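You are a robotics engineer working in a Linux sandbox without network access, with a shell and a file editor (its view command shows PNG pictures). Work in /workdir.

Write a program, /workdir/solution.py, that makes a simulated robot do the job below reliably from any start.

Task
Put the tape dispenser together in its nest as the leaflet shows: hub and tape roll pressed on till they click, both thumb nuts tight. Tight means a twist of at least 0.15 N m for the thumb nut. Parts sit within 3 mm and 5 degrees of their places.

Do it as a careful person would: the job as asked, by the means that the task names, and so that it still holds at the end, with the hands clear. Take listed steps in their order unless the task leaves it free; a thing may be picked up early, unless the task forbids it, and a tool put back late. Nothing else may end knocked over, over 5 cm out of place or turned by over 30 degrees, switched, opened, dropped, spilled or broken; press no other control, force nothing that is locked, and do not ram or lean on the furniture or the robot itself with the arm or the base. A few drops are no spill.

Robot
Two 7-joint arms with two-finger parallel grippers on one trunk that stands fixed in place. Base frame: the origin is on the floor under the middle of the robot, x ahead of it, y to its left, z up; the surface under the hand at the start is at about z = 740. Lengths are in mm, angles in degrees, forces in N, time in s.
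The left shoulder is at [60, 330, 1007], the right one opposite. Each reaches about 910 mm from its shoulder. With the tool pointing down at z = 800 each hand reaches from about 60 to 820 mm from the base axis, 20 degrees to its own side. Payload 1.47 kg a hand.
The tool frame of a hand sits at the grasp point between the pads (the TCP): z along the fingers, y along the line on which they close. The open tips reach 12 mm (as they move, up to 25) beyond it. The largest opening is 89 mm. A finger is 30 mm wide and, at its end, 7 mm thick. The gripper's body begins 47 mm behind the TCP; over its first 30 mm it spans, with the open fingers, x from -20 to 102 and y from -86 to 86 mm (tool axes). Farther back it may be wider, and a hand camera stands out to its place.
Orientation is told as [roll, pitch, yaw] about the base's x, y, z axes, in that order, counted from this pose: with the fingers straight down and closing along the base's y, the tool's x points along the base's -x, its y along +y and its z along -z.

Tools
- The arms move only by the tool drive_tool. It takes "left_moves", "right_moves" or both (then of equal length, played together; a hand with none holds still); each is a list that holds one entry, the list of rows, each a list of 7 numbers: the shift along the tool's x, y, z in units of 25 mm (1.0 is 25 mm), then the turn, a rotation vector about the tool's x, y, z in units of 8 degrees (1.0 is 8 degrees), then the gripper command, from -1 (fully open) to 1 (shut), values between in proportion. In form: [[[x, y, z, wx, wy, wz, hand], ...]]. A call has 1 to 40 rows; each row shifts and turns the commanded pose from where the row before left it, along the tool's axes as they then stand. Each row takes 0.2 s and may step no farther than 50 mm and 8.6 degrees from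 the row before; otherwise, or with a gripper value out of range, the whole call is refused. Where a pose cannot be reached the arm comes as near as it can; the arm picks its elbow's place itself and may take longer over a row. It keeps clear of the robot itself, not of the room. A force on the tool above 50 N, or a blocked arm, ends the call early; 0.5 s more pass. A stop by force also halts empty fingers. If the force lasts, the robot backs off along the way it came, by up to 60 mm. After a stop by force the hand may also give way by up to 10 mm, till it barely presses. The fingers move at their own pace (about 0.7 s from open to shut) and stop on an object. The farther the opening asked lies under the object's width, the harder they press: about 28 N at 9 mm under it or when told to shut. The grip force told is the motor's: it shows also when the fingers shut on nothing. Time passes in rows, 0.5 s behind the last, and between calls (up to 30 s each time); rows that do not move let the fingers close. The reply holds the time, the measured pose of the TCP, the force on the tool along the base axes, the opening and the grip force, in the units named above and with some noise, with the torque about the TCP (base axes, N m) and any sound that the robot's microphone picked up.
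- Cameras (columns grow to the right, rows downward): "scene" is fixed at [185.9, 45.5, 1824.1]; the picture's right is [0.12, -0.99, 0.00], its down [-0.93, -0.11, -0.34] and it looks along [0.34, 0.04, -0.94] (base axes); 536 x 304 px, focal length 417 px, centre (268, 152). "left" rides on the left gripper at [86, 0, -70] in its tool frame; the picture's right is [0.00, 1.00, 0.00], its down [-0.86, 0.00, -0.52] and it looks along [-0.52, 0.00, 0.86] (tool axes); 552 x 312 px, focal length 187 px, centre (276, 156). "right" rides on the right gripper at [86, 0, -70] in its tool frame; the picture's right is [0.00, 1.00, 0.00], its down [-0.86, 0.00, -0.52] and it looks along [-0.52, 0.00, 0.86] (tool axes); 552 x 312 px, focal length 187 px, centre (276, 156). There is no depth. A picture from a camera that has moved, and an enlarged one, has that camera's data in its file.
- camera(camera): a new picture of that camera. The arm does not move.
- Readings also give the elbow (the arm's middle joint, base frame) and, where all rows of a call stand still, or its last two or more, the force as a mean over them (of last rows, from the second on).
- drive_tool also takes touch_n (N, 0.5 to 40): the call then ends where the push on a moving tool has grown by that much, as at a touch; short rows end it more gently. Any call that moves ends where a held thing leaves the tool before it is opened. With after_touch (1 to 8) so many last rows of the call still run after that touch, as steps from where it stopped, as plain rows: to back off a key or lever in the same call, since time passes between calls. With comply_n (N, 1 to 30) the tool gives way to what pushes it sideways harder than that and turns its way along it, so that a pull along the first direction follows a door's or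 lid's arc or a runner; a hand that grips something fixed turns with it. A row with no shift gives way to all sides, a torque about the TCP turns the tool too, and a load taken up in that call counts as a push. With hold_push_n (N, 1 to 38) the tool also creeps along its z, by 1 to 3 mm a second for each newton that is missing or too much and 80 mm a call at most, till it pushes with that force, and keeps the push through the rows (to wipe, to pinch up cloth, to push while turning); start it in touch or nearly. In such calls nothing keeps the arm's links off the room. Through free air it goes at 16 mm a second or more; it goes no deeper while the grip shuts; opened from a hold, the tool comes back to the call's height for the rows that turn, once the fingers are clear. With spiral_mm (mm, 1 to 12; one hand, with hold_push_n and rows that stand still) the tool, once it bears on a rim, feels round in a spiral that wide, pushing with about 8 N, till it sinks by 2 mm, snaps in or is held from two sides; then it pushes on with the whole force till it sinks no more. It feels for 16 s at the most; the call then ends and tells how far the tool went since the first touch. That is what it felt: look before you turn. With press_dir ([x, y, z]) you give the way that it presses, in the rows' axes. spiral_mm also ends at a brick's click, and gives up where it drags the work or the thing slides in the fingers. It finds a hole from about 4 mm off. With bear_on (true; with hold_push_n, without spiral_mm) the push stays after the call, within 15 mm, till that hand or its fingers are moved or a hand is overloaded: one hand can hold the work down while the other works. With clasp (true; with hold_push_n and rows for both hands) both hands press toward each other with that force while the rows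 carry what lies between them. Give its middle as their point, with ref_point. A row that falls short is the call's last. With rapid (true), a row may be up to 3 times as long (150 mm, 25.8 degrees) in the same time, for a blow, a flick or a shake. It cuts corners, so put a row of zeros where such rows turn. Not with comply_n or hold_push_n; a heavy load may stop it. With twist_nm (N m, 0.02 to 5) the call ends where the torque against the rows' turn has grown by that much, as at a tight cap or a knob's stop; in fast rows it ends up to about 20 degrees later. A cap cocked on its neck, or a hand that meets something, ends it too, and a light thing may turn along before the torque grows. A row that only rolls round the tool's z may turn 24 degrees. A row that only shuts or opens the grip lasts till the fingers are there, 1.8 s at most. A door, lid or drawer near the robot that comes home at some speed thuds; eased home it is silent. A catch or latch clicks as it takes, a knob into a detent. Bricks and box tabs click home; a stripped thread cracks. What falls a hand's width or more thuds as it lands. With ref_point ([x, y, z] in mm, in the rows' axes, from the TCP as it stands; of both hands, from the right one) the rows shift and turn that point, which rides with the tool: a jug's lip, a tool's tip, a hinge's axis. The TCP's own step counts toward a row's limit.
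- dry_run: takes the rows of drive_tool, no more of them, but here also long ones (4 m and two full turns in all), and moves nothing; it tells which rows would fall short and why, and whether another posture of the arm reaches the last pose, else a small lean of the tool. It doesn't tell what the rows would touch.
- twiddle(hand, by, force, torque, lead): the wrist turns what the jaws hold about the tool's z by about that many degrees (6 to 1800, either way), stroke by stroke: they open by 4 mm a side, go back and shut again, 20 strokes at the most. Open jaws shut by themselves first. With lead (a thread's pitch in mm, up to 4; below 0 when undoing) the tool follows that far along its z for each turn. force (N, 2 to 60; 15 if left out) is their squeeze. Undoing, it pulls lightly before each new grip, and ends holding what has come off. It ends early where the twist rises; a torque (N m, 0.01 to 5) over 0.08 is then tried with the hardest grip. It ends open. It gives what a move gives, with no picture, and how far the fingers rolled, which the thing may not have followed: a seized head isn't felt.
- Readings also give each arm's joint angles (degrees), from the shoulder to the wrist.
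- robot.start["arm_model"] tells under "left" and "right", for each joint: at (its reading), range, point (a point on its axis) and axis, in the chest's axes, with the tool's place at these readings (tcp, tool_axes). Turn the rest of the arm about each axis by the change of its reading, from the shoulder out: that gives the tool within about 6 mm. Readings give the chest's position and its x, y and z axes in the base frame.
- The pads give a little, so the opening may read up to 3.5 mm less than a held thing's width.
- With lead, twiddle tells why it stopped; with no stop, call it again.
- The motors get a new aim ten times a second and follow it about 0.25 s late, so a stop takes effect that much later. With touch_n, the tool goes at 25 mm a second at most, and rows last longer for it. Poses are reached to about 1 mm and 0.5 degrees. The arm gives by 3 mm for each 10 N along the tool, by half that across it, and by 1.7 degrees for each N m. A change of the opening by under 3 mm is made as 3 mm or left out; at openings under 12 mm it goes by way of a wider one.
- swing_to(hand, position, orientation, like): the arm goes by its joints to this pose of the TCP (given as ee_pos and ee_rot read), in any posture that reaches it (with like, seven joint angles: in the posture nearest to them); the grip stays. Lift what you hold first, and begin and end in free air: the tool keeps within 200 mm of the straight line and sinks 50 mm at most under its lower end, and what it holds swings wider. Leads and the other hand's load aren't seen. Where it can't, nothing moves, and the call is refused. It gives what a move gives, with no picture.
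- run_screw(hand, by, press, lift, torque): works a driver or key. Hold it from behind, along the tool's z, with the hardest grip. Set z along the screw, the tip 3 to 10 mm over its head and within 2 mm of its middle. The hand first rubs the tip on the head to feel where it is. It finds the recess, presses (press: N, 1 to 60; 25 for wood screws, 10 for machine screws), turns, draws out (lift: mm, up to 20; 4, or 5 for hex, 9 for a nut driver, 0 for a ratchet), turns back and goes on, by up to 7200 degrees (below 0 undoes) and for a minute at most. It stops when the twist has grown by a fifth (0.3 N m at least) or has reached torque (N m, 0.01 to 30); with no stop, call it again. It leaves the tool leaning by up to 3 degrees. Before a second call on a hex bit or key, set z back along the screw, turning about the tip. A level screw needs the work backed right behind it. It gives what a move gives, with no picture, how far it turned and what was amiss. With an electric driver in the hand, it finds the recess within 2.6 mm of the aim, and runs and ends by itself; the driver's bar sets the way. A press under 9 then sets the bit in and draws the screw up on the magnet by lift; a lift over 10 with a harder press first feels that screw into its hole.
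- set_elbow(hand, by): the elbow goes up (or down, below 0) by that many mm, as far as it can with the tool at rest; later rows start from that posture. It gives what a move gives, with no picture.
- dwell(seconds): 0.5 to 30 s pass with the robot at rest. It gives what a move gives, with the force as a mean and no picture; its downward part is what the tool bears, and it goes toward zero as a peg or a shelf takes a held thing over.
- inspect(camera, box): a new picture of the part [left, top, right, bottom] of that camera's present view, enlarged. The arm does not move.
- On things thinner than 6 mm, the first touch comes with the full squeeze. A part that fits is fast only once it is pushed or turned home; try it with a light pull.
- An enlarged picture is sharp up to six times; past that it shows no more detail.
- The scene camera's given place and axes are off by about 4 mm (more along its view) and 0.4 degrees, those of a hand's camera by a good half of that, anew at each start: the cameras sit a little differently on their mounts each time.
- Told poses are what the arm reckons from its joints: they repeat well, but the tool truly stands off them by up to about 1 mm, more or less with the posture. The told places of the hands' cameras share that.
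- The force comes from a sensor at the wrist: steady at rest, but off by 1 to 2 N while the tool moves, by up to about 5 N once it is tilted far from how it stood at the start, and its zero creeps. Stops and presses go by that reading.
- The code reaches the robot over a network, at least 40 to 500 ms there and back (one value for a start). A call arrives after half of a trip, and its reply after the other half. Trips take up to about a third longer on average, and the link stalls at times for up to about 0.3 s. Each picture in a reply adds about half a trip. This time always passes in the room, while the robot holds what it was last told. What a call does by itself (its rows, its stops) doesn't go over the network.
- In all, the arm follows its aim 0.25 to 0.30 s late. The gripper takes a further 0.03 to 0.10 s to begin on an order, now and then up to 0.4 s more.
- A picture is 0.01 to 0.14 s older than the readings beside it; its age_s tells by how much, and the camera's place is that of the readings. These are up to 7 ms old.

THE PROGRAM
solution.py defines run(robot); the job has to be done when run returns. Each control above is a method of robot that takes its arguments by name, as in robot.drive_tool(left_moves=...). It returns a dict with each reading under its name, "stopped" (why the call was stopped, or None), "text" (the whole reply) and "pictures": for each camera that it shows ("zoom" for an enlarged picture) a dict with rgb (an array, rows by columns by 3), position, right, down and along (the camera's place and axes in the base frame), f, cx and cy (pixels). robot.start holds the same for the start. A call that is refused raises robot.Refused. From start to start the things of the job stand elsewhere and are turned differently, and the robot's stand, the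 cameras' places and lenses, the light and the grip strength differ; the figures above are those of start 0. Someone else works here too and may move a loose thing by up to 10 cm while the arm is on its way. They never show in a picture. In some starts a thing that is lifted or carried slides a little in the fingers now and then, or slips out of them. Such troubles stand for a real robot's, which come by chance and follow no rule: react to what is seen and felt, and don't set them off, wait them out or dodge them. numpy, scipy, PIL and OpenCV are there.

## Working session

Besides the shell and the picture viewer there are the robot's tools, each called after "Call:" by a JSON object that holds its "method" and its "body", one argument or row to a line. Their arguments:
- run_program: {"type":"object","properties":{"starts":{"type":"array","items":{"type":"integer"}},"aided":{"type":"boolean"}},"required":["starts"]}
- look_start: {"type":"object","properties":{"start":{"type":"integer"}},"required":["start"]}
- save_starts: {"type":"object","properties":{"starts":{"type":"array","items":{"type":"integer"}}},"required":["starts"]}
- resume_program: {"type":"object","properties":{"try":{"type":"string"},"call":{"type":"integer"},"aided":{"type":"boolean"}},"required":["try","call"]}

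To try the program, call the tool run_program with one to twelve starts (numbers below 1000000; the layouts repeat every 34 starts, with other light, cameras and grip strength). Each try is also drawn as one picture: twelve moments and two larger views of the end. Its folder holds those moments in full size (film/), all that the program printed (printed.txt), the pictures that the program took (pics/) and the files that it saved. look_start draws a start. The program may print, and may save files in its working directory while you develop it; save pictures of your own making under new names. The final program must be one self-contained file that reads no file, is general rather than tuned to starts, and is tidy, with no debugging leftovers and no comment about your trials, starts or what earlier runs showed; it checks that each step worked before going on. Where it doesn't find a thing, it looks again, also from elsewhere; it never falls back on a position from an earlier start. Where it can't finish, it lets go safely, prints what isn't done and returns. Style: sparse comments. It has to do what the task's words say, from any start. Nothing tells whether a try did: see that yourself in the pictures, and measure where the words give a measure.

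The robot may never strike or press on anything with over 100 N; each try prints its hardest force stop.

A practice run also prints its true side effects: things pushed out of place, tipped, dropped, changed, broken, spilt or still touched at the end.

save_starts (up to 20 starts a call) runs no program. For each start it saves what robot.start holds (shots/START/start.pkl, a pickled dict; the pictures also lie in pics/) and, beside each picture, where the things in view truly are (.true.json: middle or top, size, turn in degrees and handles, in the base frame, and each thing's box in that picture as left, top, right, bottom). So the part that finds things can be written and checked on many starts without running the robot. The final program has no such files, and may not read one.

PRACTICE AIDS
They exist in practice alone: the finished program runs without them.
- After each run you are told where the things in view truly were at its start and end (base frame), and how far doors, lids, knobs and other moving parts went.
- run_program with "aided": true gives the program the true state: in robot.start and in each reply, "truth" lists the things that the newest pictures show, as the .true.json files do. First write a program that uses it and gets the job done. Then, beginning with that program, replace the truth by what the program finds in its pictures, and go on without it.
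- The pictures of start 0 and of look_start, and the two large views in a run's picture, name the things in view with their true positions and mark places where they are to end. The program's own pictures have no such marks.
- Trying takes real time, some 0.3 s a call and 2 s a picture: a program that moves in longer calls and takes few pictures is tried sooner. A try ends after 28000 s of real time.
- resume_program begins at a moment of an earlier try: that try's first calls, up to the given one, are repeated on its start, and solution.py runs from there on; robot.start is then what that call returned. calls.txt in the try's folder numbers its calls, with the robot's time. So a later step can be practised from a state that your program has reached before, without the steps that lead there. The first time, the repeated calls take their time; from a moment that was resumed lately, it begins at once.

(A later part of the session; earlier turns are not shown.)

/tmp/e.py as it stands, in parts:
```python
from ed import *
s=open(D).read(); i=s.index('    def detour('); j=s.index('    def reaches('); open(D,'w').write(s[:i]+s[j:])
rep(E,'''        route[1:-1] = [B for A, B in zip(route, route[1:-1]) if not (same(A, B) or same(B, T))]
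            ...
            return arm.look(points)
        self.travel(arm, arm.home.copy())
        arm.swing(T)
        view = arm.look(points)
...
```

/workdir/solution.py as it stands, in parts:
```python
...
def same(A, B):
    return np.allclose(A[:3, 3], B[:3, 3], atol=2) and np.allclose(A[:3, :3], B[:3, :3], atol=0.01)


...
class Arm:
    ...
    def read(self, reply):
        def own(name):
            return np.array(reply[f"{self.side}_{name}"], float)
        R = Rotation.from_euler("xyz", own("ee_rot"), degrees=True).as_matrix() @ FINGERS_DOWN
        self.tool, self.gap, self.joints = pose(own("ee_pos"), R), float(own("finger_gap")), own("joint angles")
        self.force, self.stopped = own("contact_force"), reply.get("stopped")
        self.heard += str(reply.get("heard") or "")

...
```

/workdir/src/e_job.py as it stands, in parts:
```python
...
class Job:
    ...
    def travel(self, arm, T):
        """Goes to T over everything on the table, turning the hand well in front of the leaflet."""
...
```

```bash
cd /workdir/dev; sed -i "s#s=open(D)#P='/workdir/src/'+D; s=open(P)#; s#open(D,'w')#open(P,'w')#" /tmp/e.py; PYTHONPATH=. python /tmp/e.py && cd .. && python - <<'E'
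p='/workdir/src/e_job.py'; s=open(p).read()
assert 'arm.home.copy()' in s
s=s.replace('''        self.travel(arm, arm.home.copy())
''','''        for each in self.arms:
            if not same(each.aim, each.home):
                self.travel(each, each.home)
''')
open(p,'w').write(s)
E
cd /workdir; ./build.sh; sed -n '/^def _run(robot)/,$p' runs/132_start193/solution.py >> solution.py; diff -r /tmp/src_125 src
```

```text
diff -r /tmp/src_125/c_vision.py src/c_vision.py
275a276,283
> def over_table(view, p):
>     """Whether the point p lies right in front of the robot, or within what the view shows of the table."""
>     if p[0] > 400 and abs(p[1]) < 300:
>         return True
>     bare = cv2.findNonZero(cv2.erode(view.masks["table"], np.ones((5, 5))))
>     return bare is not None and cv2.pointPolygonTest(cv2.convexHull(bare), view.project(p).tolist(), True) > -10
> 
> 
285c293,294
<     spots = [at for at in blobs(view, mask, kind) if view.shows(at[None])[0] and not behind(leaflet, eye, at)]
---
>     spots = [at for at in blobs(view, mask, kind)
>              if view.shows(at[None])[0] and over_table(view, at) and not behind(leaflet, eye, at)]
diff -r /tmp/src_125/d_arm.py src/d_arm.py
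92a93,96
>     def wrist(self, T):
>         """Where the wrist is at pose T, from the shoulder."""
>         return T[:3, 3] - 247 * T[:3, 2] - 76 * self.outward(T) - self.shoulder
> 
95c99
<         wrist = T[:3, 3] - 247 * T[:3, 2] - 76 * self.outward(T) - self.shoulder
---
>         wrist = self.wrist(T)
148,150c152,158
<         poses = [T for A, B in zip((self.aim,) + goals, goals) for T in self.line(A, B, stride)]
<         if not self.play(poses + poses[-1:], **options):
<             raise Trouble(f"the {self.side} arm was stopped: {self.stopped}")
---
>         way = [self.aim] + [T for A, B in zip((self.aim,) + goals, goals) for T in self.line(A, B, stride)]
>         if not self.play(way[1:] + way[-1:], **options):
>             trouble = Trouble(f"the {self.side} arm was stopped: {self.stopped}")
>             if "blocked" in self.stopped:
>                 reached = np.argmin([np.linalg.norm(T - self.tool) + angle_between(T, self.tool) for T in way])
>                 self.play(self.line(self.aim, way[max(reached - 3, 0)], 24))
>             raise trouble
diff -r /tmp/src_125/e_job.py src/e_job.py
218c218,231
<     def views_of(self, p, radius, covers=()):
---
>     def view_from(self, arm, T, points):
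>         """Near the shoulder a straight way lets the elbow sag outward, so there the arm swings in and out."""
>         if np.linalg.norm(arm.wrist(T)) > 340:
>             self.travel(arm, T)
>             return arm.look(points)
>         for each in self.arms:
>             if not same(each.aim, each.home):
>                 self.travel(each, each.home)
>         arm.swing(T)
>         view = arm.look(points)
>         arm.swing(arm.home)
>         return view
> 
>     def views_of(self, p, radius):
221c234,235
<         for x, y, roll, tilt in product(range(-200, 121, 40), range(-120, 121, 40), (0, 60, -60), (15, 30, 45)):
---
>         tilts = enumerate((15, 30, 45, 0))
>         for x, y, roll, (rank, tilt) in product(range(-200, 161, 40), range(-120, 121, 40), (0, 60, -60), tilts):
225,226c239,240
<             if abs(u) < w and -0.55 * w < v < 0.1 * w:
<                 options.append((np.hypot(x, y) + abs(roll) + 2 * tilt, eye, T))
---
>             if abs(u) < w and -0.55 * w < v < 0.1 * w and np.hypot(*arm.wrist(T)[:2]) > 225:
>                 options.append((np.hypot(x, y) + abs(roll) + 30 * rank, eye, T))
229d242
<                 self.travel(arm, T)
231c244
<                 views.append(arm.look(p + grid((radius, radius), (radius, radius))[:, :3], covers))
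---
>                 views.append(self.view_from(arm, T, p + grid((radius, radius), (radius, radius))[:, :3]))
259c272,273
<                 fresh = distance_to(tried, apply(T, kind.middle)) > 4
---
>                 alike = [apply(E, kind.middle) for E in tried if angle_between(E, T) < 20]
>                 fresh = distance_to(alike, apply(T, kind.middle)) > 4
261c275
<                     tried.append(apply(T, kind.middle))
---
>                     tried.append(T)
```

```bash
cd /workdir; ls runs | tail -2; grep -c view_from solution.py; tail -5 solution.py
```

```text
131_start193
132_start193
2
    job.scan(R,380,-150,350)
    for p in ((290,-330),(290,-520),(270,-150),(300,-560),(260,-50),(400,-600),(380,-20),(480,-590),(280,330),(260,100)):
        try: print('ok',p,[v.camera[:3,3].round().tolist() for v in job.views_of(np.array((*p,754),float),ROLLER.radius+5)])
        except job.setbacks as t: print(p,t,R.stopped,R.tool[:3,3],R.joints); job.recover()
    job.park()
```

Call:
{"method": "run_program", "body": {
  "starts": [193],
  "aided": true
}}

```text
start 193: the program ran to its end; ended at 189 s after 102 calls; force stops 0; side effects: none; picture: runs/133_start193/film.png
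truly, at the start (base frame, mm): dispenser frame middle [520.0, 312.0, 776.0], turned 14.0 degrees; guide sleeve middle [668.0, -18.0, 765.0], turned 153.0 degrees; rubber roller middle [648.0, 351.0, 765.0], turned 93.0 degrees; palm cover middle [793.0, 94.0, 765.0], turned 109.0 degrees; side plate middle [637.0, 112.0, 758.0], turned -150.0 degrees; roll hub middle [831.0, -237.0, 759.0], turned -143.0 degrees; spare tape roll middle [448.0, -136.0, 764.0], turned -132.0 degrees; thumb nut middle [619.0, -73.0, 746.0], turned -31.0 degrees; thumb nut middle [441.0, -301.0, 746.0], turned 50.0 degrees
truly, at the end (base frame, mm): dispenser frame middle [520.0, 312.0, 776.0], turned 14.0 degrees; guide sleeve middle [668.0, -18.0, 765.0], turned 153.0 degrees; rubber roller middle [648.0, 351.0, 765.0], turned 93.0 degrees; palm cover middle [793.0, 94.0, 765.0], turned 109.0 degrees; side plate middle [637.0, 112.0, 758.0], turned -150.0 degrees; roll hub middle [831.0, -237.0, 759.0], turned -143.0 degrees; spare tape roll middle [448.0, -136.0, 764.0], turned -132.0 degrees; thumb nut middle [619.0, -73.0, 746.0], turned -31.0 degrees; thumb nut middle [441.0, -301.0, 746.0], turned 50.0 degrees
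ok (290, -330) [[410.0, -330.0, 991.0], [410.0, -410.0, 990.0], [409.0, -250.0, 990.0]]
ok (290, -520) [[330.0, -560.0, 990.0], [370.0, -480.0, 990.0], [290.0, -641.0, 990.0]]
ok (270, -150) [[309.0, -70.0, 990.0], [390.0, -150.0, 990.0], [230.0, -30.0, 990.0]]
ok (300, -560) [[300.0, -601.0, 990.0], [380.0, -560.0, 990.0], [380.0, -640.0, 990.0]]
ok (260, -50) [[260.0, -50.0, 990.0], [300.0, 30.0, 990.0], [341.0, -50.0, 990.0]]
ok (400, -600) [[400.0, -600.0, 990.0], [400.0, -680.0, 990.0], [480.0, -600.0, 990.0]]
ok (380, -20) [[380.0, -20.0, 990.0], [380.0, 61.0, 990.0], [460.0, -20.0, 990.0]]
ok (480, -590) [[481.0, -589.0, 990.0], [479.0, -670.0, 990.0], [480.0, -510.0, 990.0]]
ok (280, 330) [[400.0, 250.0, 990.0], [400.0, 410.0, 990.0], [440.0, 330.0, 990.0]]
ok (260, 100) [[301.0, 60.0, 990.0], [220.0, 20.0, 990.0], [380.0, 99.0, 990.0]]
```

```bash
cd /workdir; cp /tmp/solution_125.py solution.py; r=$(ls -d runs/* | tail -1); echo $r; grep -c "leant" $r/log.txt; grep -E "^[0-9]+ (drive|swing)" $r/log.txt | sed -E 's/^[0-9]+ (.).*\[([^]]*)\] \|.*/\1,\2/' | cut -d, -f1,3,4,5 | tr '\n' ' '
```

```text
runs/133_start193
0
d,-29.3,-21.3,127.0 d,-44.4,-44.8,125.4 s,-26.9,-0.5,130.5 s,-26.8,-0.9,130.5 d,-18.6,28.5,123.8 s,-16.1,-0.1,124.0 d,-30.6,-26.0,130.1 s,-26.8,-0.4,130.4 s,-26.3,0.3,155.3 s,-26.7,-0.4,130.3 s,-24.2,0.3,153.9 s,-27.0,-0.6,130.5 s,-24.4,1.4,154.2 s,-26.9,-1.0,130.4 s,-25.4,0.3,154.7 s,-26.8,-0.6,130.4 s,-27.5,-0.6,156.3 s,-26.8,-0.6,130.4 s,-18.6,-2.9,149.3 s,-26.9,-0.6,130.4 s,-24.2,0.0,153.8 s,-27.0,-0.7,130.5 s,-20.8,-0.8,151.3 s,-26.8,-2.2,130.4 s,-27.5,0.5,156.2 s,-26.7,-0.6,130.3 s,-23.7,-3.0,153.4 s,-27.0,-0.5,130.7 s,-16.9,-2.6,147.9 s,-26.9,-0.4,130.5 d,-9.3,-36.9,139.0 s,-7.3,-2.7,138.8 d,-29.6,22.2,130.3 s,-27.7,0.0,156.3 s,-26.9,-0.9,130.5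 s,-24.2,1.5,157.5 s,-26.9,-0.7,130.5 s,-16.5,0.3,147.5 s,-26.7,-0.9,130.4 s,-23.9,-1.0,157.2 s,-27.0,1.9,130.6 s,-12.3,-3.3,147.3 s,-26.9,-0.3,130.5 s,-10.1,-3.9,145.0 s,-27.2,-1.3,130.9 s,-21.3,0.1,155.3 s,-26.9,-0.9,130.4 s,-9.0,1.8,143.9 s,-26.9,-0.8,130.6 s,-8.8,1.6,143.9 s,-27.0,-0.8,130.5 s,-11.1,-3.5,146.1 s,-27.1,-1.7,130.7 d,-2.7,-9.6,137.2 d,-26.9,-0.5,130.5 s,-18.9,1.1,153.1 s,-26.9,-1.5,130.5 s,-26.7,1.7,155.6 s,-26.7,-0.3,130.3 s,-26.7,0.2,155.4 s,-26.9,-0.3,130.5 s,-20.2,1.5,150.5 s,-26.7,-0.5,130.3 s,-23.9,2.8,153.3 s,-27.1,-0.5,130.6 s,-26.7,3.2,155.4 s,-26.9,-0.4,130.5 s,-17.5,0.0,148.2 s,-26.7,-0.7,130.3 d,-26.9,-0.7,130.4 d,-26.8,-1.5,130.4 
```

```bash
cd /workdir; cat final.sh; ls; diff -r src /tmp/src_125 | head -150
```

```text
#!/bin/sh
cd /workdir && cat src/[a-y]_*.py | grep -vE '^\s+note\(' > ${1:-solution.py} && python -m py_compile ${1:-solution.py} && awk 'length>120{print "long",NR}' ${1:-solution.py} && wc -l ${1:-solution.py}
__pycache__
build.sh
dev
final.sh
pics
runs
shots
solution.py
src
start0
diff -r src/c_vision.py /tmp/src_125/c_vision.py
276,283d275
< def over_table(view, p):
<     """Whether the point p lies right in front of the robot, or within what the view shows of the table."""
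<     if p[0] > 400 and abs(p[1]) < 300:
<         return True
<     bare = cv2.findNonZero(cv2.erode(view.masks["table"], np.ones((5, 5))))
<     return bare is not None and cv2.pointPolygonTest(cv2.convexHull(bare), view.project(p).tolist(), True) > -10
< 
< 
293,294c285
<     spots = [at for at in blobs(view, mask, kind)
<              if view.shows(at[None])[0] and over_table(view, at) and not behind(leaflet, eye, at)]
---
>     spots = [at for at in blobs(view, mask, kind) if view.shows(at[None])[0] and not behind(leaflet, eye, at)]
diff -r src/d_arm.py /tmp/src_125/d_arm.py
93,96d92
<     def wrist(self, T):
<         """Where the wrist is at pose T, from the shoulder."""
<         return T[:3, 3] - 247 * T[:3, 2] - 76 * self.outward(T) - self.shoulder
< 
99c95
<         wrist = self.wrist(T)
---
>         wrist = T[:3, 3] - 247 * T[:3, 2] - 76 * self.outward(T) - self.shoulder
152,158c148,150
<         way = [self.aim] + [T for A, B in zip((self.aim,) + goals, goals) for T in self.line(A, B, stride)]
<         if not self.play(way[1:] + way[-1:], **options):
<             trouble = Trouble(f"the {self.side} arm was stopped: {self.stopped}")
<             if "blocked" in self.stopped:
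<                 reached = np.argmin([np.linalg.norm(T - self.tool) + angle_between(T, self.tool) for T in way])
<                 self.play(self.line(self.aim, way[max(reached - 3, 0)], 24))
<             raise trouble
---
>         poses = [T for A, B in zip((self.aim,) + goals, goals) for T in self.line(A, B, stride)]
>         if not self.play(poses + poses[-1:], **options):
>             raise Trouble(f"the {self.side} arm was stopped: {self.stopped}")
diff -r src/e_job.py /tmp/src_125/e_job.py
218,231c218
<     def view_from(self, arm, T, points):
<         """Near the shoulder a straight way lets the elbow sag outward, so there the arm swings in and out."""
<         if np.linalg.norm(arm.wrist(T)) > 340:
<             self.travel(arm, T)
<             return arm.look(points)
<         for each in self.arms:
<             if not same(each.aim, each.home):
<                 self.travel(each, each.home)
<         arm.swing(T)
<         view = arm.look(points)
<         arm.swing(arm.home)
<         return view
< 
<     def views_of(self, p, radius):
---
>     def views_of(self, p, radius, covers=()):
234,235c221
<         tilts = enumerate((15, 30, 45, 0))
<         for x, y, roll, (rank, tilt) in product(range(-200, 161, 40), range(-120, 121, 40), (0, 60, -60), tilts):
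---
>         for x, y, roll, tilt in product(range(-200, 121, 40), range(-120, 121, 40), (0, 60, -60), (15, 30, 45)):
239,240c225,226
<             if abs(u) < w and -0.55 * w < v < 0.1 * w and np.hypot(*arm.wrist(T)[:2]) > 225:
<                 options.append((np.hypot(x, y) + abs(roll) + 30 * rank, eye, T))
---
>             if abs(u) < w and -0.55 * w < v < 0.1 * w:
>                 options.append((np.hypot(x, y) + abs(roll) + 2 * tilt, eye, T))
242a229
>                 self.travel(arm, T)
244c231
<                 views.append(self.view_from(arm, T, p + grid((radius, radius), (radius, radius))[:, :3]))
---
>                 views.append(arm.look(p + grid((radius, radius), (radius, radius))[:, :3], covers))
272,273c259
<                 alike = [apply(E, kind.middle) for E in tried if angle_between(E, T) < 20]
<                 fresh = distance_to(alike, apply(T, kind.middle)) > 4
---
>                 fresh = distance_to(tried, apply(T, kind.middle)) > 4
275c261
<                     tried.append(T)
---
>                     tried.append(apply(T, kind.middle))
```

```bash
cd /workdir; ./final.sh; cp solution.py /tmp/solution_134.py; rm -rf /tmp/src_134; cp -r src /tmp/src_134; grep -n "note(\|open(\|views_of(" solution.py; python -m pyflakes solution.py 2>/dev/null
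```

```text
1634 solution.py
1079:    def views_of(self, p, radius):
1097:        views = self.views_of(apply(T, kind.middle), kind.radius + 5)
1405:        views = self.views_of(self.nest.middle, 135)
```

Call:
{"method": "run_program", "body": {
  "starts": [229,230,231,232]
}}

```text
start 229: the program ran to its end; ended at 959 s after 615 calls; force stops 0; side effects: none; picture: runs/134_start229/film.png
truly, at the start (base frame, mm): dispenser frame middle [393.0, 242.0, 776.0], turned 73.0 degrees; guide sleeve middle [789.0, -109.0, 765.0], turned 7.0 degrees; rubber roller middle [718.0, 351.0, 765.0], turned -10.0 degrees; palm cover middle [749.0, 41.0, 765.0], turned -135.0 degrees; side plate middle [671.0, -116.0, 758.0], turned -102.0 degrees; roll hub middle [487.0, -201.0, 759.0], turned -40.0 degrees; spare tape roll middle [678.0, -249.0, 764.0], turned 88.0 degrees; thumb nut middle [747.0, -359.0, 746.0], turned -147.0 degrees; thumb nut middle [692.0, -368.0, 746.0], turned 90.0 degrees
truly, at the end (base frame, mm): dispenser frame middle [593.0, 41.0, 788.0], turned -90.0 degrees; guide sleeve middle [545.0, 68.0, 783.0], turned 126.0 degrees; rubber roller middle [557.0, 93.0, 783.0], turned -113.0 degrees; palm cover middle [628.0, 15.0, 783.0], turned -90.0 degrees; side plate middle [594.0, 81.0, 815.0], turned -89.0 degrees; roll hub middle [590.0, 15.0, 777.0], turned -9.0 degrees; spare tape roll middle [590.0, 15.0, 784.0], turned 121.0 degrees; thumb nut middle [631.0, 58.0, 819.0], turned -106.0 degrees; thumb nut middle [557.0, 93.0, 818.0], turned 58.0 degrees
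The dispenser is assembled.

start 230: the program ran to its end; ended at 1006 s after 664 calls; force stops 0; side effects: none; picture: runs/134_start230/film.png
truly, at the start (base frame, mm): dispenser frame middle [524.0, 278.0, 776.0], turned 170.0 degrees; guide sleeve middle [684.0, 124.0, 765.0], turned 44.0 degrees; rubber roller middle [764.0, 238.0, 765.0], turned 38.0 degrees; palm cover middle [713.0, 58.0, 765.0], turned 150.0 degrees; side plate middle [628.0, -242.0, 746.0], turned 33.0 degrees; roll hub middle [423.0, -182.0, 759.0], turned 141.0 degrees; spare tape roll middle [417.0, 32.0, 764.0], turned -178.0 degrees; thumb nut middle [799.0, -321.0, 746.0], turned 1.0 degrees; thumb nut middle [702.0, -362.0, 746.0], turned -89.0 degrees; plate rest middle [710.0, -130.0, 747.0], turned -90.0 degrees
truly, at the end (base frame, mm): dispenser frame middle [593.0, 41.0, 788.0], turned -90.0 degrees; guide sleeve middle [545.0, 69.0, 783.0], turned 90.0 degrees; rubber roller middle [557.0, 93.0, 783.0], turned -81.0 degrees; palm cover middle [629.0, 15.0, 783.0], turned -89.0 degrees; side plate middle [594.0, 81.0, 815.0], turned -89.0 degrees; roll hub middle [590.0, 15.0, 777.0], turned 171.0 degrees; spare tape roll middle [590.0, 15.0, 784.0], turned 169.0 degrees; thumb nut middle [557.0, 93.0, 818.0], turned -2.0 degrees; thumb nut middle [631.0, 58.0, 819.0], turned -44.0 degrees
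The dispenser is assembled.

start 231: the program ran to its end; ended at 1036 s after 685 calls; force stops 0; side effects: none; picture: runs/134_start231/film.png
truly, at the start (base frame, mm): dispenser frame middle [500.0, 329.0, 776.0], turned 79.0 degrees; guide sleeve middle [766.0, 360.0, 765.0], turned 14.0 degrees; rubber roller middle [810.0, -13.0, 765.0], turned -29.0 degrees; palm cover middle [747.0, 268.0, 765.0], turned -116.0 degrees; side plate middle [589.0, -27.0, 755.0], turned -153.0 degrees; roll hub middle [522.0, -260.0, 759.0], turned 117.0 degrees; spare tape roll middle [711.0, -297.0, 764.0], turned 171.0 degrees; thumb nut middle [813.0, -188.0, 746.0], turned 174.0 degrees; thumb nut middle [685.0, -151.0, 746.0], turned -165.0 degrees
truly, at the end (base frame, mm): dispenser frame middle [643.0, 91.0, 788.0], turned -89.0 degrees; guide sleeve middle [595.0, 118.0, 783.0], turned 47.0 degrees; rubber roller middle [606.0, 143.0, 783.0], turned -29.0 degrees; palm cover middle [678.0, 65.0, 783.0], turned -90.0 degrees; side plate middle [643.0, 131.0, 815.0], turned -89.0 degrees; roll hub middle [640.0, 65.0, 777.0], turned 151.0 degrees; spare tape roll middle [640.0, 65.0, 784.0], turned -157.0 degrees; thumb nut middle [681.0, 108.0, 819.0], turned 178.0 degrees; thumb nut middle [607.0, 143.0, 818.0], turned 168.0 degrees
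The dispenser is assembled.

start 232: the program ran to its end; ended at 1023 s after 640 calls; force stops 0; side effects: none; picture: runs/134_start232/film.png
truly, at the start (base frame, mm): dispenser frame middle [419.0, 342.0, 776.0], turned 12.0 degrees; guide sleeve middle [760.0, -11.0, 765.0], turned -106.0 degrees; rubber roller middle [476.0, 111.0, 765.0], turned 13.0 degrees; palm cover middle [580.0, 113.0, 765.0], turned 173.0 degrees; side plate middle [648.0, -185.0, 756.0], turned 36.0 degrees; roll hub middle [488.0, -178.0, 759.0], turned -50.0 degrees; spare tape roll middle [557.0, -399.0, 764.0], turned -30.0 degrees; thumb nut middle [427.0, -16.0, 746.0], turned -107.0 degrees; thumb nut middle [792.0, -231.0, 746.0], turned -54.0 degrees; plate rest middle [620.0, -232.0, 747.0], turned -105.0 degrees
truly, at the end (base frame, mm): dispenser frame middle [593.0, -8.0, 788.0], turned -89.0 degrees; guide sleeve middle [545.0, 18.0, 783.0], turned 1.0 degrees; rubber roller middle [557.0, 43.0, 783.0], turned 45.0 degrees; palm cover middle [629.0, -34.0, 783.0], turned -88.0 degrees; side plate middle [593.0, 31.0, 815.0], turned -89.0 degrees; roll hub middle [591.0, -34.0, 777.0], turned -49.0 degrees; spare tape roll middle [591.0, -34.0, 784.0], turned 1.0 degrees; thumb nut middle [631.0, 9.0, 819.0], turned -136.0 degrees; thumb nut middle [556.0, 43.0, 818.0], turned -85.0 degrees; plate rest middle [620.0, -232.0, 747.0], turned -105.0 degrees
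The dispenser is assembled.
```

```bash
cd /workdir; cmp solution.py /tmp/solution_134.py && echo same; ls runs | tail -5; ls -d runs/13[4-9]*
```

```text
same
133_start193
134_start229
134_start230
134_start231
134_start232
runs/134_start229
runs/134_start230
runs/134_start231
runs/134_start232
```

Call:
{"method": "run_program", "body": {
  "starts": [233,234,235,236,237,238]
}}

```text
start 233: the program ran to its end; ended at 1482 s after 847 calls; force stops 0; side effects: none; picture: runs/135_start233/film.png
truly, at the start (base frame, mm): dispenser frame middle [410.0, 295.0, 776.0], turned 47.0 degrees; guide sleeve middle [530.0, 151.0, 765.0], turned 37.0 degrees; rubber roller middle [709.0, 205.0, 765.0], turned 92.0 degrees; palm cover middle [462.0, 81.0, 765.0], turned -12.0 degrees; side plate middle [586.0, 63.0, 758.0], turned 76.0 degrees; roll hub middle [742.0, -1.0, 759.0], turned -30.0 degrees; spare tape roll middle [364.0, -308.0, 764.0], turned -162.0 degrees; thumb nut middle [443.0, -95.0, 746.0], turned -62.0 degrees; thumb nut middle [697.0, -425.0, 746.0], turned 97.0 degrees; plate rest middle [710.0, -130.0, 747.0], turned -90.0 degrees
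truly, at the end (base frame, mm): dispenser frame middle [593.0, 42.0, 788.0], turned -89.0 degrees; guide sleeve middle [545.0, 70.0, 783.0], turned 22.0 degrees; rubber roller middle [556.0, 94.0, 783.0], turned -178.0 degrees; palm cover middle [630.0, 16.0, 783.0], turned -88.0 degrees; side plate middle [594.0, 82.0, 815.0], turned -89.0 degrees; roll hub middle [590.0, 16.0, 777.0], turned -14.0 degrees; spare tape roll middle [590.0, 16.0, 784.0], turned -131.0 degrees; thumb nut middle [631.0, 59.0, 819.0], turned -92.0 degrees; thumb nut middle [557.0, 93.0, 818.0], turned 99.0 degrees
The dispenser is assembled.

start 234: the program ran to its end; ended at 960 s after 643 calls; force stops 0; side effects: none; picture: runs/135_start234/film.png
truly, at the start (base frame, mm): dispenser frame middle [688.0, 294.0, 776.0], turned -78.0 degrees; guide sleeve middle [734.0, 166.0, 765.0], turned 138.0 degrees; rubber roller middle [486.0, 367.0, 765.0], turned -17.0 degrees; palm cover middle [789.0, 129.0, 765.0], turned -80.0 degrees; side plate middle [726.0, -296.0, 746.0], turned 117.0 degrees; roll hub middle [621.0, -63.0, 759.0], turned 120.0 degrees; spare tape roll middle [577.0, -229.0, 764.0], turned 153.0 degrees; thumb nut middle [692.0, -194.0, 746.0], turned 96.0 degrees; thumb nut middle [523.0, -39.0, 746.0], turned 54.0 degrees
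truly, at the end (base frame, mm): dispenser frame middle [643.0, 92.0, 788.0], turned -90.0 degrees; guide sleeve middle [595.0, 120.0, 783.0], turned 123.0 degrees; rubber roller middle [607.0, 143.0, 783.0], turned -121.0 degrees; palm cover middle [679.0, 66.0, 783.0], turned -89.0 degrees; side plate middle [644.0, 132.0, 815.0], turned -89.0 degrees; roll hub middle [640.0, 66.0, 777.0], turned 135.0 degrees; spare tape roll middle [640.0, 66.0, 784.0], turned -178.0 degrees; thumb nut middle [607.0, 143.0, 818.0], turned 51.0 degrees; thumb nut middle [681.0, 109.0, 819.0], turned 63.0 degrees
The dispenser is assembled.

start 235: the program ran to its end; ended at 1164 s after 696 calls; force stops 1, the hardest at 50 N; side effects: none; picture: runs/135_start235/film.png
truly, at the start (base frame, mm): dispenser frame middle [449.0, 333.0, 776.0], turned 148.0 degrees; guide sleeve middle [721.0, 360.0, 765.0], turned -38.0 degrees; rubber roller middle [662.0, 354.0, 765.0], turned 168.0 degrees; palm cover middle [689.0, 479.0, 765.0], turned 8.0 degrees; side plate middle [729.0, -40.0, 759.0], turned -3.0 degrees; roll hub middle [525.0, -121.0, 759.0], turned -43.0 degrees; spare tape roll middle [486.0, -272.0, 764.0], turned -142.0 degrees; thumb nut middle [868.0, -117.0, 746.0], turned 37.0 degrees; thumb nut middle [660.0, -136.0, 746.0], turned -118.0 degrees; plate rest middle [721.0, -25.0, 747.0], turned -110.0 degrees
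truly, at the end (base frame, mm): dispenser frame middle [593.0, 142.0, 788.0], turned -90.0 degrees; guide sleeve middle [545.0, 170.0, 783.0], turned -69.0 degrees; rubber roller middle [557.0, 194.0, 783.0], turned -146.0 degrees; palm cover middle [629.0, 116.0, 783.0], turned -89.0 degrees; side plate middle [594.0, 181.0, 815.0], turned -90.0 degrees; roll hub middle [590.0, 116.0, 777.0], turned -27.0 degrees; spare tape roll middle [590.0, 116.0, 784.0], turned -112.0 degrees; thumb nut middle [631.0, 159.0, 819.0], turned -17.0 degrees; thumb nut middle [557.0, 194.0, 818.0], turned -140.0 degrees
The dispenser is assembled.

start 236: the program ran to its end; ended at 968 s after 685 calls; force stops 0; side effects: none; picture: runs/135_start236/film.png
truly, at the start (base frame, mm): dispenser frame middle [415.0, 78.0, 776.0], turned -78.0 degrees; guide sleeve middle [676.0, 228.0, 765.0], turned 167.0 degrees; rubber roller middle [707.0, 136.0, 765.0], turned 141.0 degrees; palm cover middle [595.0, 215.0, 765.0], turned -139.0 degrees; side plate middle [698.0, -167.0, 756.0], turned -82.0 degrees; roll hub middle [741.0, -364.0, 759.0], turned -84.0 degrees; spare tape roll middle [381.0, -110.0, 764.0], turned -82.0 degrees; thumb nut middle [373.0, -207.0, 746.0], turned -61.0 degrees; thumb nut middle [659.0, -419.0, 746.0], turned -37.0 degrees; plate rest middle [722.0, -204.0, 747.0], turned -58.0 degrees
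truly, at the end (base frame, mm): dispenser frame middle [593.0, -9.0, 788.0], turned -89.0 degrees; guide sleeve middle [545.0, 18.0, 783.0], turned 152.0 degrees; rubber roller middle [556.0, 43.0, 783.0], turned 54.0 degrees; palm cover middle [628.0, -35.0, 783.0], turned -90.0 degrees; side plate middle [593.0, 31.0, 815.0], turned -89.0 degrees; roll hub middle [590.0, -35.0, 777.0], turned -69.0 degrees; spare tape roll middle [590.0, -35.0, 784.0], turned -93.0 degrees; thumb nut middle [631.0, 9.0, 819.0], turned -42.0 degrees; thumb nut middle [556.0, 42.0, 818.0], turned -38.0 degrees
The dispenser is assembled.

start 237: the program ran to its end; ended at 1116 s after 638 calls; force stops 0; side effects: none; picture: runs/135_start237/film.png
truly, at the start (base frame, mm): dispenser frame middle [511.0, 402.0, 776.0], turned -68.0 degrees; guide sleeve middle [475.0, 117.0, 765.0], turned 44.0 degrees; rubber roller middle [738.0, 81.0, 765.0], turned 86.0 degrees; palm cover middle [724.0, 284.0, 765.0], turned 37.0 degrees; side plate middle [363.0, -245.0, 746.0], turned 89.0 degrees; roll hub middle [594.0, -117.0, 759.0], turned -128.0 degrees; spare tape roll middle [727.0, -265.0, 764.0], turned -21.0 degrees; thumb nut middle [498.0, -151.0, 746.0], turned -77.0 degrees; thumb nut middle [423.0, -25.0, 746.0], turned 160.0 degrees
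truly, at the end (base frame, mm): dispenser frame middle [593.0, 41.0, 788.0], turned -90.0 degrees; guide sleeve middle [545.0, 69.0, 783.0], turned 44.0 degrees; rubber roller middle [557.0, 93.0, 783.0], turned -21.0 degrees; palm cover middle [629.0, 14.0, 783.0], turned -89.0 degrees; side plate middle [594.0, 80.0, 815.0], turned -90.0 degrees; roll hub middle [590.0, 15.0, 777.0], turned -97.0 degrees; spare tape roll middle [590.0, 15.0, 784.0], turned 9.0 degrees; thumb nut middle [557.0, 93.0, 818.0], turned -69.0 degrees; thumb nut middle [631.0, 58.0, 819.0], turned 136.0 degrees
The dispenser is assembled.

start 238: the program ran to its end; ended at 1300 s after 752 calls; force stops 0; side effects: none; picture: runs/135_start238/film.png
truly, at the start (base frame, mm): dispenser frame middle [442.0, 373.0, 776.0], turned 23.0 degrees; guide sleeve middle [660.0, 330.0, 765.0], turned 39.0 degrees; rubber roller middle [737.0, 173.0, 765.0], turned -19.0 degrees; palm cover middle [714.0, -111.0, 765.0], turned -177.0 degrees; side plate middle [755.0, -232.0, 746.0], turned 87.0 degrees; roll hub middle [448.0, 120.0, 759.0], turned 40.0 degrees; spare tape roll middle [507.0, -72.0, 764.0], turned -115.0 degrees; thumb nut middle [607.0, -115.0, 746.0], turned -11.0 degrees; thumb nut middle [607.0, -63.0, 746.0], turned 28.0 degrees; plate rest middle [710.0, -30.0, 747.0], turned -90.0 degrees
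truly, at the end (base frame, mm): dispenser frame middle [593.0, 141.0, 788.0], turned -90.0 degrees; guide sleeve middle [545.0, 169.0, 783.0], turned 8.0 degrees; rubber roller middle [557.0, 193.0, 783.0], turned -168.0 degrees; palm cover middle [629.0, 115.0, 783.0], turned -89.0 degrees; side plate middle [594.0, 181.0, 815.0], turned -90.0 degrees; roll hub middle [590.0, 115.0, 777.0], turned 39.0 degrees; spare tape roll middle [590.0, 115.0, 784.0], turned -101.0 degrees; thumb nut middle [631.0, 158.0, 819.0], turned -12.0 degrees; thumb nut middle [557.0, 193.0, 818.0], turned 39.0 degrees
The dispenser is assembled.
```

```bash
cd /workdir; ls runs/135_start233; head -5 runs/135_start233/calls.txt | cut -c1-250; for r in runs/134_* runs/135_*; do echo "== $r"; cat $r/printed.txt; grep -inE "thud|left the|leaves|slip|force stop|above 50|blocked|crack" $r/calls.txt | cut -c1-220 | head -12; done
```

```text
calls.txt
film
film.png
pics
printed.txt
solution.py
1 2.1 s drive_tool
2 3.9 s drive_tool
3 7.8 s swing_to
4 11.4 s swing_to
5 13.4 s drive_tool
== runs/134_start229
The dispenser is assembled.
== runs/134_start230
The dispenser is assembled.
== runs/134_start231
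The dispenser is assembled.
== runs/134_start232
The dispenser is assembled.
== runs/135_start233
The dispenser is assembled.
== runs/135_start234
The dispenser is assembled.
== runs/135_start235
The dispenser is assembled.
== runs/135_start236
The dispenser is assembled.
== runs/135_start237
The dispenser is assembled.
== runs/135_start238
The dispenser is assembled.
```

View /workdir/runs/135_start233/film.png

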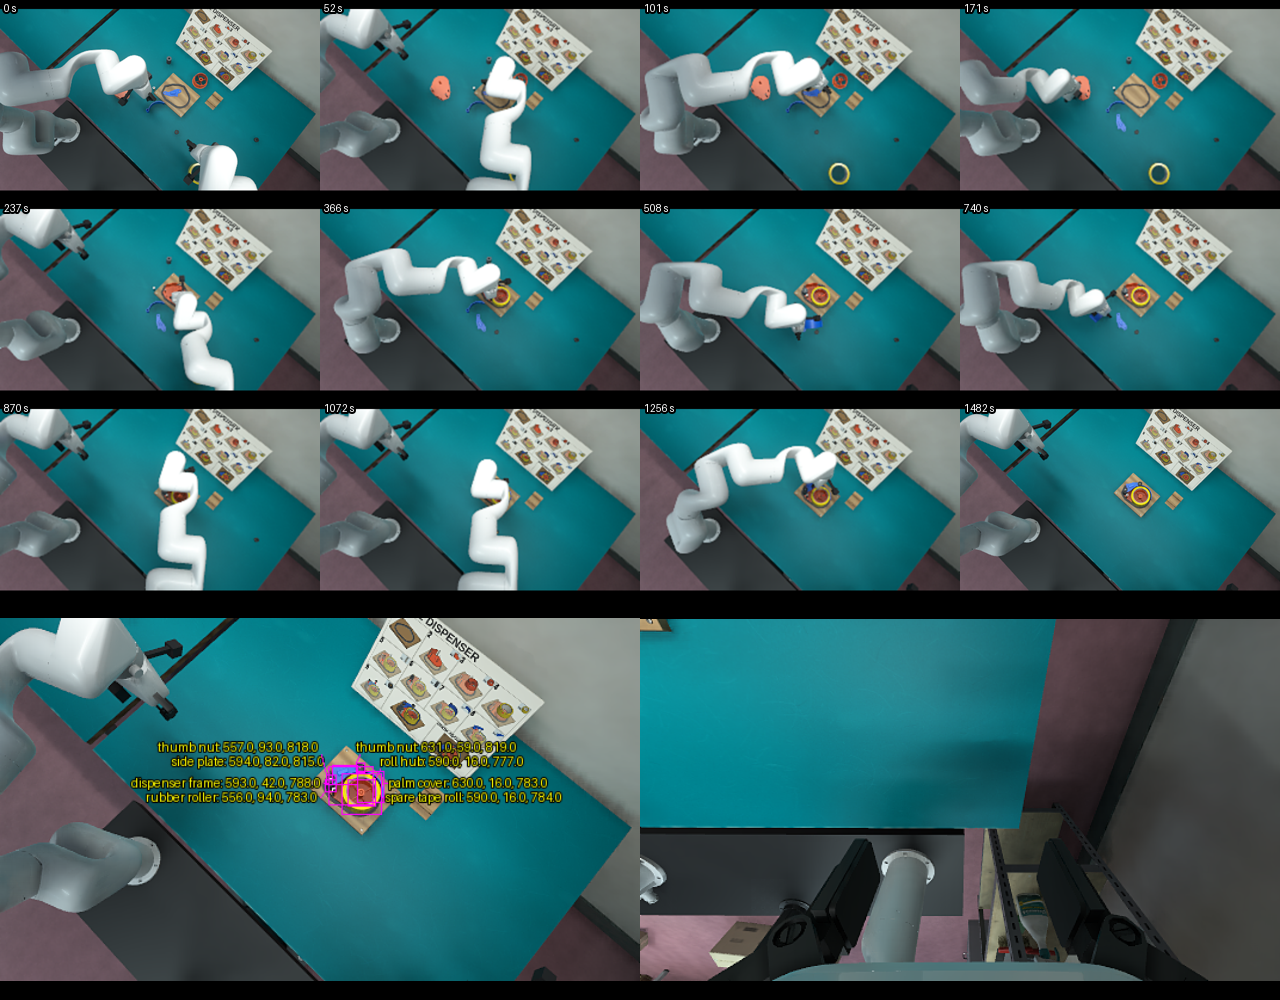

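```bash
cd /workdir; sed -n 1380,1634p solution.py
```

```text
    def press_home(self, thing):
        kind = thing.kind
        gap = 0 if kind is HUB else OPEN
        top = apply(thing.pose, UP * kind.height)
        options = [(cost + np.linalg.norm(T - arm.aim) / 100, arm, T)
                   for arm, rated in self.stances(thing, top, gap) for cost, T in rated if cost]
        if not options:
            raise Lost(f"no hand can press the {kind.name}")
        _, arm, T = min(options, key=lambda option: option[0])

        def clicked():
            return any(sound in a.heard for a in self.arms for sound in ("snap", "click"))

        self.travel(arm, self.aloft(T))
        arm.jaws(gap)
        arm.settle(raised(T, 24))
        if arm.feel(-32 * UP, 4, 3):
            raise Trouble(f"the {kind.name} is not where it was put")
        arm.press(clicked)
        self.let_go(arm)
        if not clicked():
            raise Trouble(f"the {kind.name} has not clicked")

    def seated(self):
        """Measures where the assembled dispenser is. Tells whether it sits in the nest."""
        views = self.views_of(self.nest.middle, 135)
        nest, _ = fit(NEST.marks, self.nest.pose, views, (1, 1, 1, 0, 0, 0.2))
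        T, _ = fit(ASSEMBLED_MARKS[1:], raised(self.seat(self.frame), 2), views, (9, 9, 3, 0, 0, 0), 3,
                   tries=grid((60, 1.5), (60, 1.5)))
        T = max((T @ flat_pose(0, 0, 0, yaw) for yaw in range(-100, 100)),
                key=lambda F: sum(agreement(ASSEMBLED_MARKS[:1], F, view) for view in views))
        T, match = fit(ASSEMBLED_MARKS, T, views, (2, 2, 2, 1, 1, 2))
        off = np.abs(apply(inv(nest @ FRAME_IN_NEST) @ T, FRAME.body.corners) - FRAME.body.corners).max()
        if match.mean() < GOOD_MATCH - 0.1:
            raise Trouble("the dispenser was not found")
        for thing in self.parts:
            if thing.fitted:
                thing.pose = (self.seat(self.frame) if off < 2.8 else T) @ thing.seat
        return off < 2.8

    def reseat(self, plate):
        """Tells whether the dispenser sits in the nest. If it rides on the rim, it is set back by the plate's rib."""
        if self.seated():
            return True
        plan = self.plan(plate, plate.pose, [self.seat(self.frame) @ plate.seat])
        if not plan:
            raise Trouble("no hand can put the dispenser back into its nest")
        arm = plan.arm
        self.travel(arm, self.aloft(plan.start @ plan.hold))
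        self.pick(plate, plan)
        arm.load, home = None, plan.goal @ inv(arm.held)
        arm.settle(raised(home, 7))
        arm.feel(-9 * UP, 8, 2.5)
        if arm.tool[2, 3] > home[2, 3] + 2:
            arm.spiral()
        self.let_go(arm, plan.grip.play)
        return False

    def tighten(self, nut):
        """Runs the nut down in strokes that keep the fingers clear of the plate's rib, till it is tight."""
        if nut.turned:
            self.persist(self.reseat, self.plate)
            self.rise(nut)
        grip = GRIPS[NUT][0]
        gap = grip.width + grip.play
        arcs = [(arm, [T for _, T in run]) for arm, rated in self.stances(nut, apply(nut.pose, 4 * UP), gap, 3)
                for free, run in groupby(rated, lambda r: bool(r[0])) if free]
        arm, arc_poses = max(arcs, key=lambda a: min(len(a[1]), 49) - abs(a[0].roll(a[1][len(a[1]) // 2])) / 100
                             - np.linalg.norm(a[1][0] - a[0].aim) / 200)
        middle, stroke = arc_poses[len(arc_poses) // 2], min(3 * (len(arc_poses) - 1), 144)
        self.travel(arm, self.aloft(middle))
        first = middle @ flat_pose(0, 0, 0, -stroke / 2)

        def thread_left():
            return max(THREAD - nut.turned / 360, 0)

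        def twist(angle, step, torque):
            """One stroke. Tells whether it met that torque."""
            nonlocal first
            unloaded = arm.force
            arm.jaws(0)
            free = arm.play([arm.aim @ flat_pose(0, 0, a / 360, a) for a in steps(0, angle, step)], twist_nm=torque)
            angle = turn_vector(first[:3, :3].T @ arm.tool[:3, :3])[2]
            nut.turned += angle
            if abs(arm.gap - grip.width) > 3 or not (free or "torque" in arm.stopped):
                raise Trouble("the thumb nut has jumped")
            first = pose(0.1 * free * np.clip(arm.force - unloaded, -3, 3) * (1, 1, 0)) @ first
            arm.jaws(gap)
            arm.play([raised(first, thread_left()) @ flat_pose(0, 0, 0, a) for a in steps(angle, 0, 22)])
            return not free

        arm.asked_gap = gap + 2
        arm.settle(raised(first, 20))
        if not arm.feel((thread_left() - 20) * UP):
            raise Trouble("the fingers met something at the thumb nut")
        limit, tight = max(nut.turned + 180, (THREAD + 0.5) * 360), False
        while nut.turned < limit and not tight:
            if twist(stroke, 23 if thread_left() > 1 else 6, 0.12) and twist(30, 2, TIGHT):
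                for _ in range(3):
                    twist(14, 2, 0.35)
                tight = twist(30, 2, TIGHT)
        self.let_go(arm)
        if not (tight and self.seated() and (self.rise(nut) < 2 or thread_left() < 0.5)):
            raise Trouble("the thumb nut does not get tight")

    def cover_angle(self, cover, arm):
        """How far the cover, which swings freely on its stud, stands out from its place."""
        above = apply(self.seat(cover), (0, 0, 150))
        self.travel(arm, pointing_down(above, heading(above - arm.shoulder)) @ pose((-50, 0, 0)))
        self.sight_seat(cover, arm)
        seat = self.seat(cover)
        view = arm.look(apply(seat, COVER.body.corners), self.covers(self.frame, cover))
        T, _ = fit([(face(50, COVER_WALL), PLAIN)], seat, [view], (0.3, 0.3, 0.3, 0, 0, 4), 1,
                   seat @ pose((*COVER_EYE, 0)), grid(0, 0, 0, 0, 0, (8, 0.4)))
        return heading((inv(seat) @ T)[:, 0])

    def nudge(self, cover, arm, angle, goal, gap=50):
        """Swings the cover from one angle to another with one pad: inward by its back, or outward by its free end,
        low enough not to tip the dispenser."""
        at, z, middle, yaw = 24.3, 8, (64.2 - 0.9 * angle, gap / 2), 0
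        if angle > 0:
            at, z, middle, yaw = 45, 44, (56 - gap / 2, 0), 90
        eye = pose((*COVER_EYE, 0))
        hand = inv(eye) @ flat_pose(*COVER_AXIS, z + tip_reach(gap), at) @ pointing_down((*middle, 0), yaw)
        touch, end = (self.seat(cover) @ eye @ flat_pose(0, 0, 0, a) @ hand for a in (angle, goal))
        run_up, spin = touch[:3, :3] @ (3.2, 6.5, 0), flat_pose(0, 0, 0, 180 * (abs(arm.roll(end)) > 90))
        arm.asked_gap = gap
        self.travel(arm, self.aloft(pose(run_up) @ touch @ spin, gap))
        arm.settle(pose(run_up + (55 - z) * UP) @ touch @ spin)
        arm.feel((z - 55) * UP, 6)
        if arm.tool[2, 3] < touch[2, 3] + 3.5:
            way = [arm.aim, touch @ pose((0, 4, 0)) @ spin, touch @ spin, end @ spin]
            arm.play([T for A, B in zip(way, way[1:]) for T in arm.line(A, B, 1.2)], touch_n=10)
            arm.withdraw(run_up)
        self.let_go(arm)

    def align_cover(self, cover):
        arm, goals = self.nearest(apply(cover.pose, cover_grip(45).point), 0), [0, 0]
        angle = self.cover_angle(cover, arm)
        for _ in range(6):
            if abs(angle) < 1.2:
                break
            inward = int(angle > 0)
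            self.nudge(cover, arm, angle, goals[inward])
            angle = self.cover_angle(cover, arm)
            goals[inward] -= np.clip(angle, -1.5, 1.5)
        if abs(angle) >= 1.2:
            raise Trouble("the palm cover stands askew")

    # ------------------------------------------------------------ the whole

    def recover(self):
        """Frees the hands after a setback; a part that is still held goes back to where it lay."""
        for arm in self.arms:
            if not (arm.load and arm.gap < 1):
                arm.balked.append(arm.tool)
            if arm.load and arm.gap > 1:
                arm.withdraw(10 * UP)
                self.set_down(arm, arm.load.pose)
            elif arm.load:
                arm.load.pose = arm.tool @ arm.held
            self.let_go(arm)

    def persist(self, step, thing):
        """Repeats a step on a part till it is through, finding the part anew after each setback."""
        near, setback, history = self.nest.middle, None, []
        for _ in range(16):
            try:
                if setback:
                    self.recover()
                if thing.pose is not None:
                    near = thing.middle
                if not thing.fitted and (setback or thing.pose is None):
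                    setback = None
                    self.search(thing, near)
                    near = thing.middle
                if step(thing):
                    return
            except self.setbacks as trouble:
                setback = trouble
                history.append(str(trouble))
                if history.count(history[-1]) > 3:
                    break
        raise Lost(setback or f"the {thing.kind.name} could not be taken")

    def clear_away(self, thing):
        """Takes a part out of the room that the dispenser needs."""
        room = Shape((0, 90, grown(FRAME_OUTLINE, 16)))
        points = apply(inv(self.seat(self.frame)) @ thing.pose, thing.kind.body.points)
        thing.fitted = False
        if not room.hit(1e4 * UP, points, 1).any():
            return True
        self.bring(thing, aside=True)
        return False

    def install(self, thing):
        if not thing.fitted:
            self.bring(thing)
        if thing.fitted:
            finish = {HUB: self.press_home, TAPE: self.press_home, COVER: self.align_cover, NUT: self.tighten}
            if thing.kind in finish:
                finish[thing.kind](thing)
            for arm in self.arms:
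                arm.heard = ""
            thing.done = True
        return thing.done

    def touch_up(self, plate):
        """Tightening can shake the cover out of place, and putting that right can shift the dispenser."""
        self.align_cover(self.cover)
        self.cover.done = self.frame.done = self.reseat(plate)
        return self.frame.done

    def begin(self):
        for arm in self.arms:
            y = arm.sign * np.clip(arm.sign * arm.tool[1, 3], 300, 450)
            arm.move(pose((400, y, TABLE_Z + 320), arm.tool[:3, :3]))
        for arm in self.arms:
            arm.swing(arm.home)
        self.survey()

    def do(self):
        try:
            self.begin()
        except self.setbacks:
            self.begin()
        for thing in self.parts[1:]:
            if thing.pose is not None or thing.kind is not NUT:  # a nut can lie hidden under the plate
                self.persist(self.clear_away, thing)
        for thing in self.parts:
            self.persist(self.install, thing)
        self.cover.done = self.frame.done = False
        self.persist(self.touch_up, self.plate)

    def park(self):
        """Puts down what is still held and takes the hands away."""
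        for arm in sorted(self.arms, key=lambda a: not a.load):
            try:
                if arm.load:
                    self.recover()
                self.let_go(arm)
                self.travel(arm, arm.home)
            except self.setbacks as trouble:
                print(f"The {arm.side} arm is not parked: {trouble}.")


def run(robot):
    job = Job(robot)
    try:
        job.do()
    except (Lost, *job.setbacks) as trouble:
        print(f"Stopped: {trouble}.")
    job.park()
    left = [thing.kind.name for thing in job.parts if not thing.done]
    print(f"Not done: {', '.join(left)}." if left else "The dispenser is assembled.")
```

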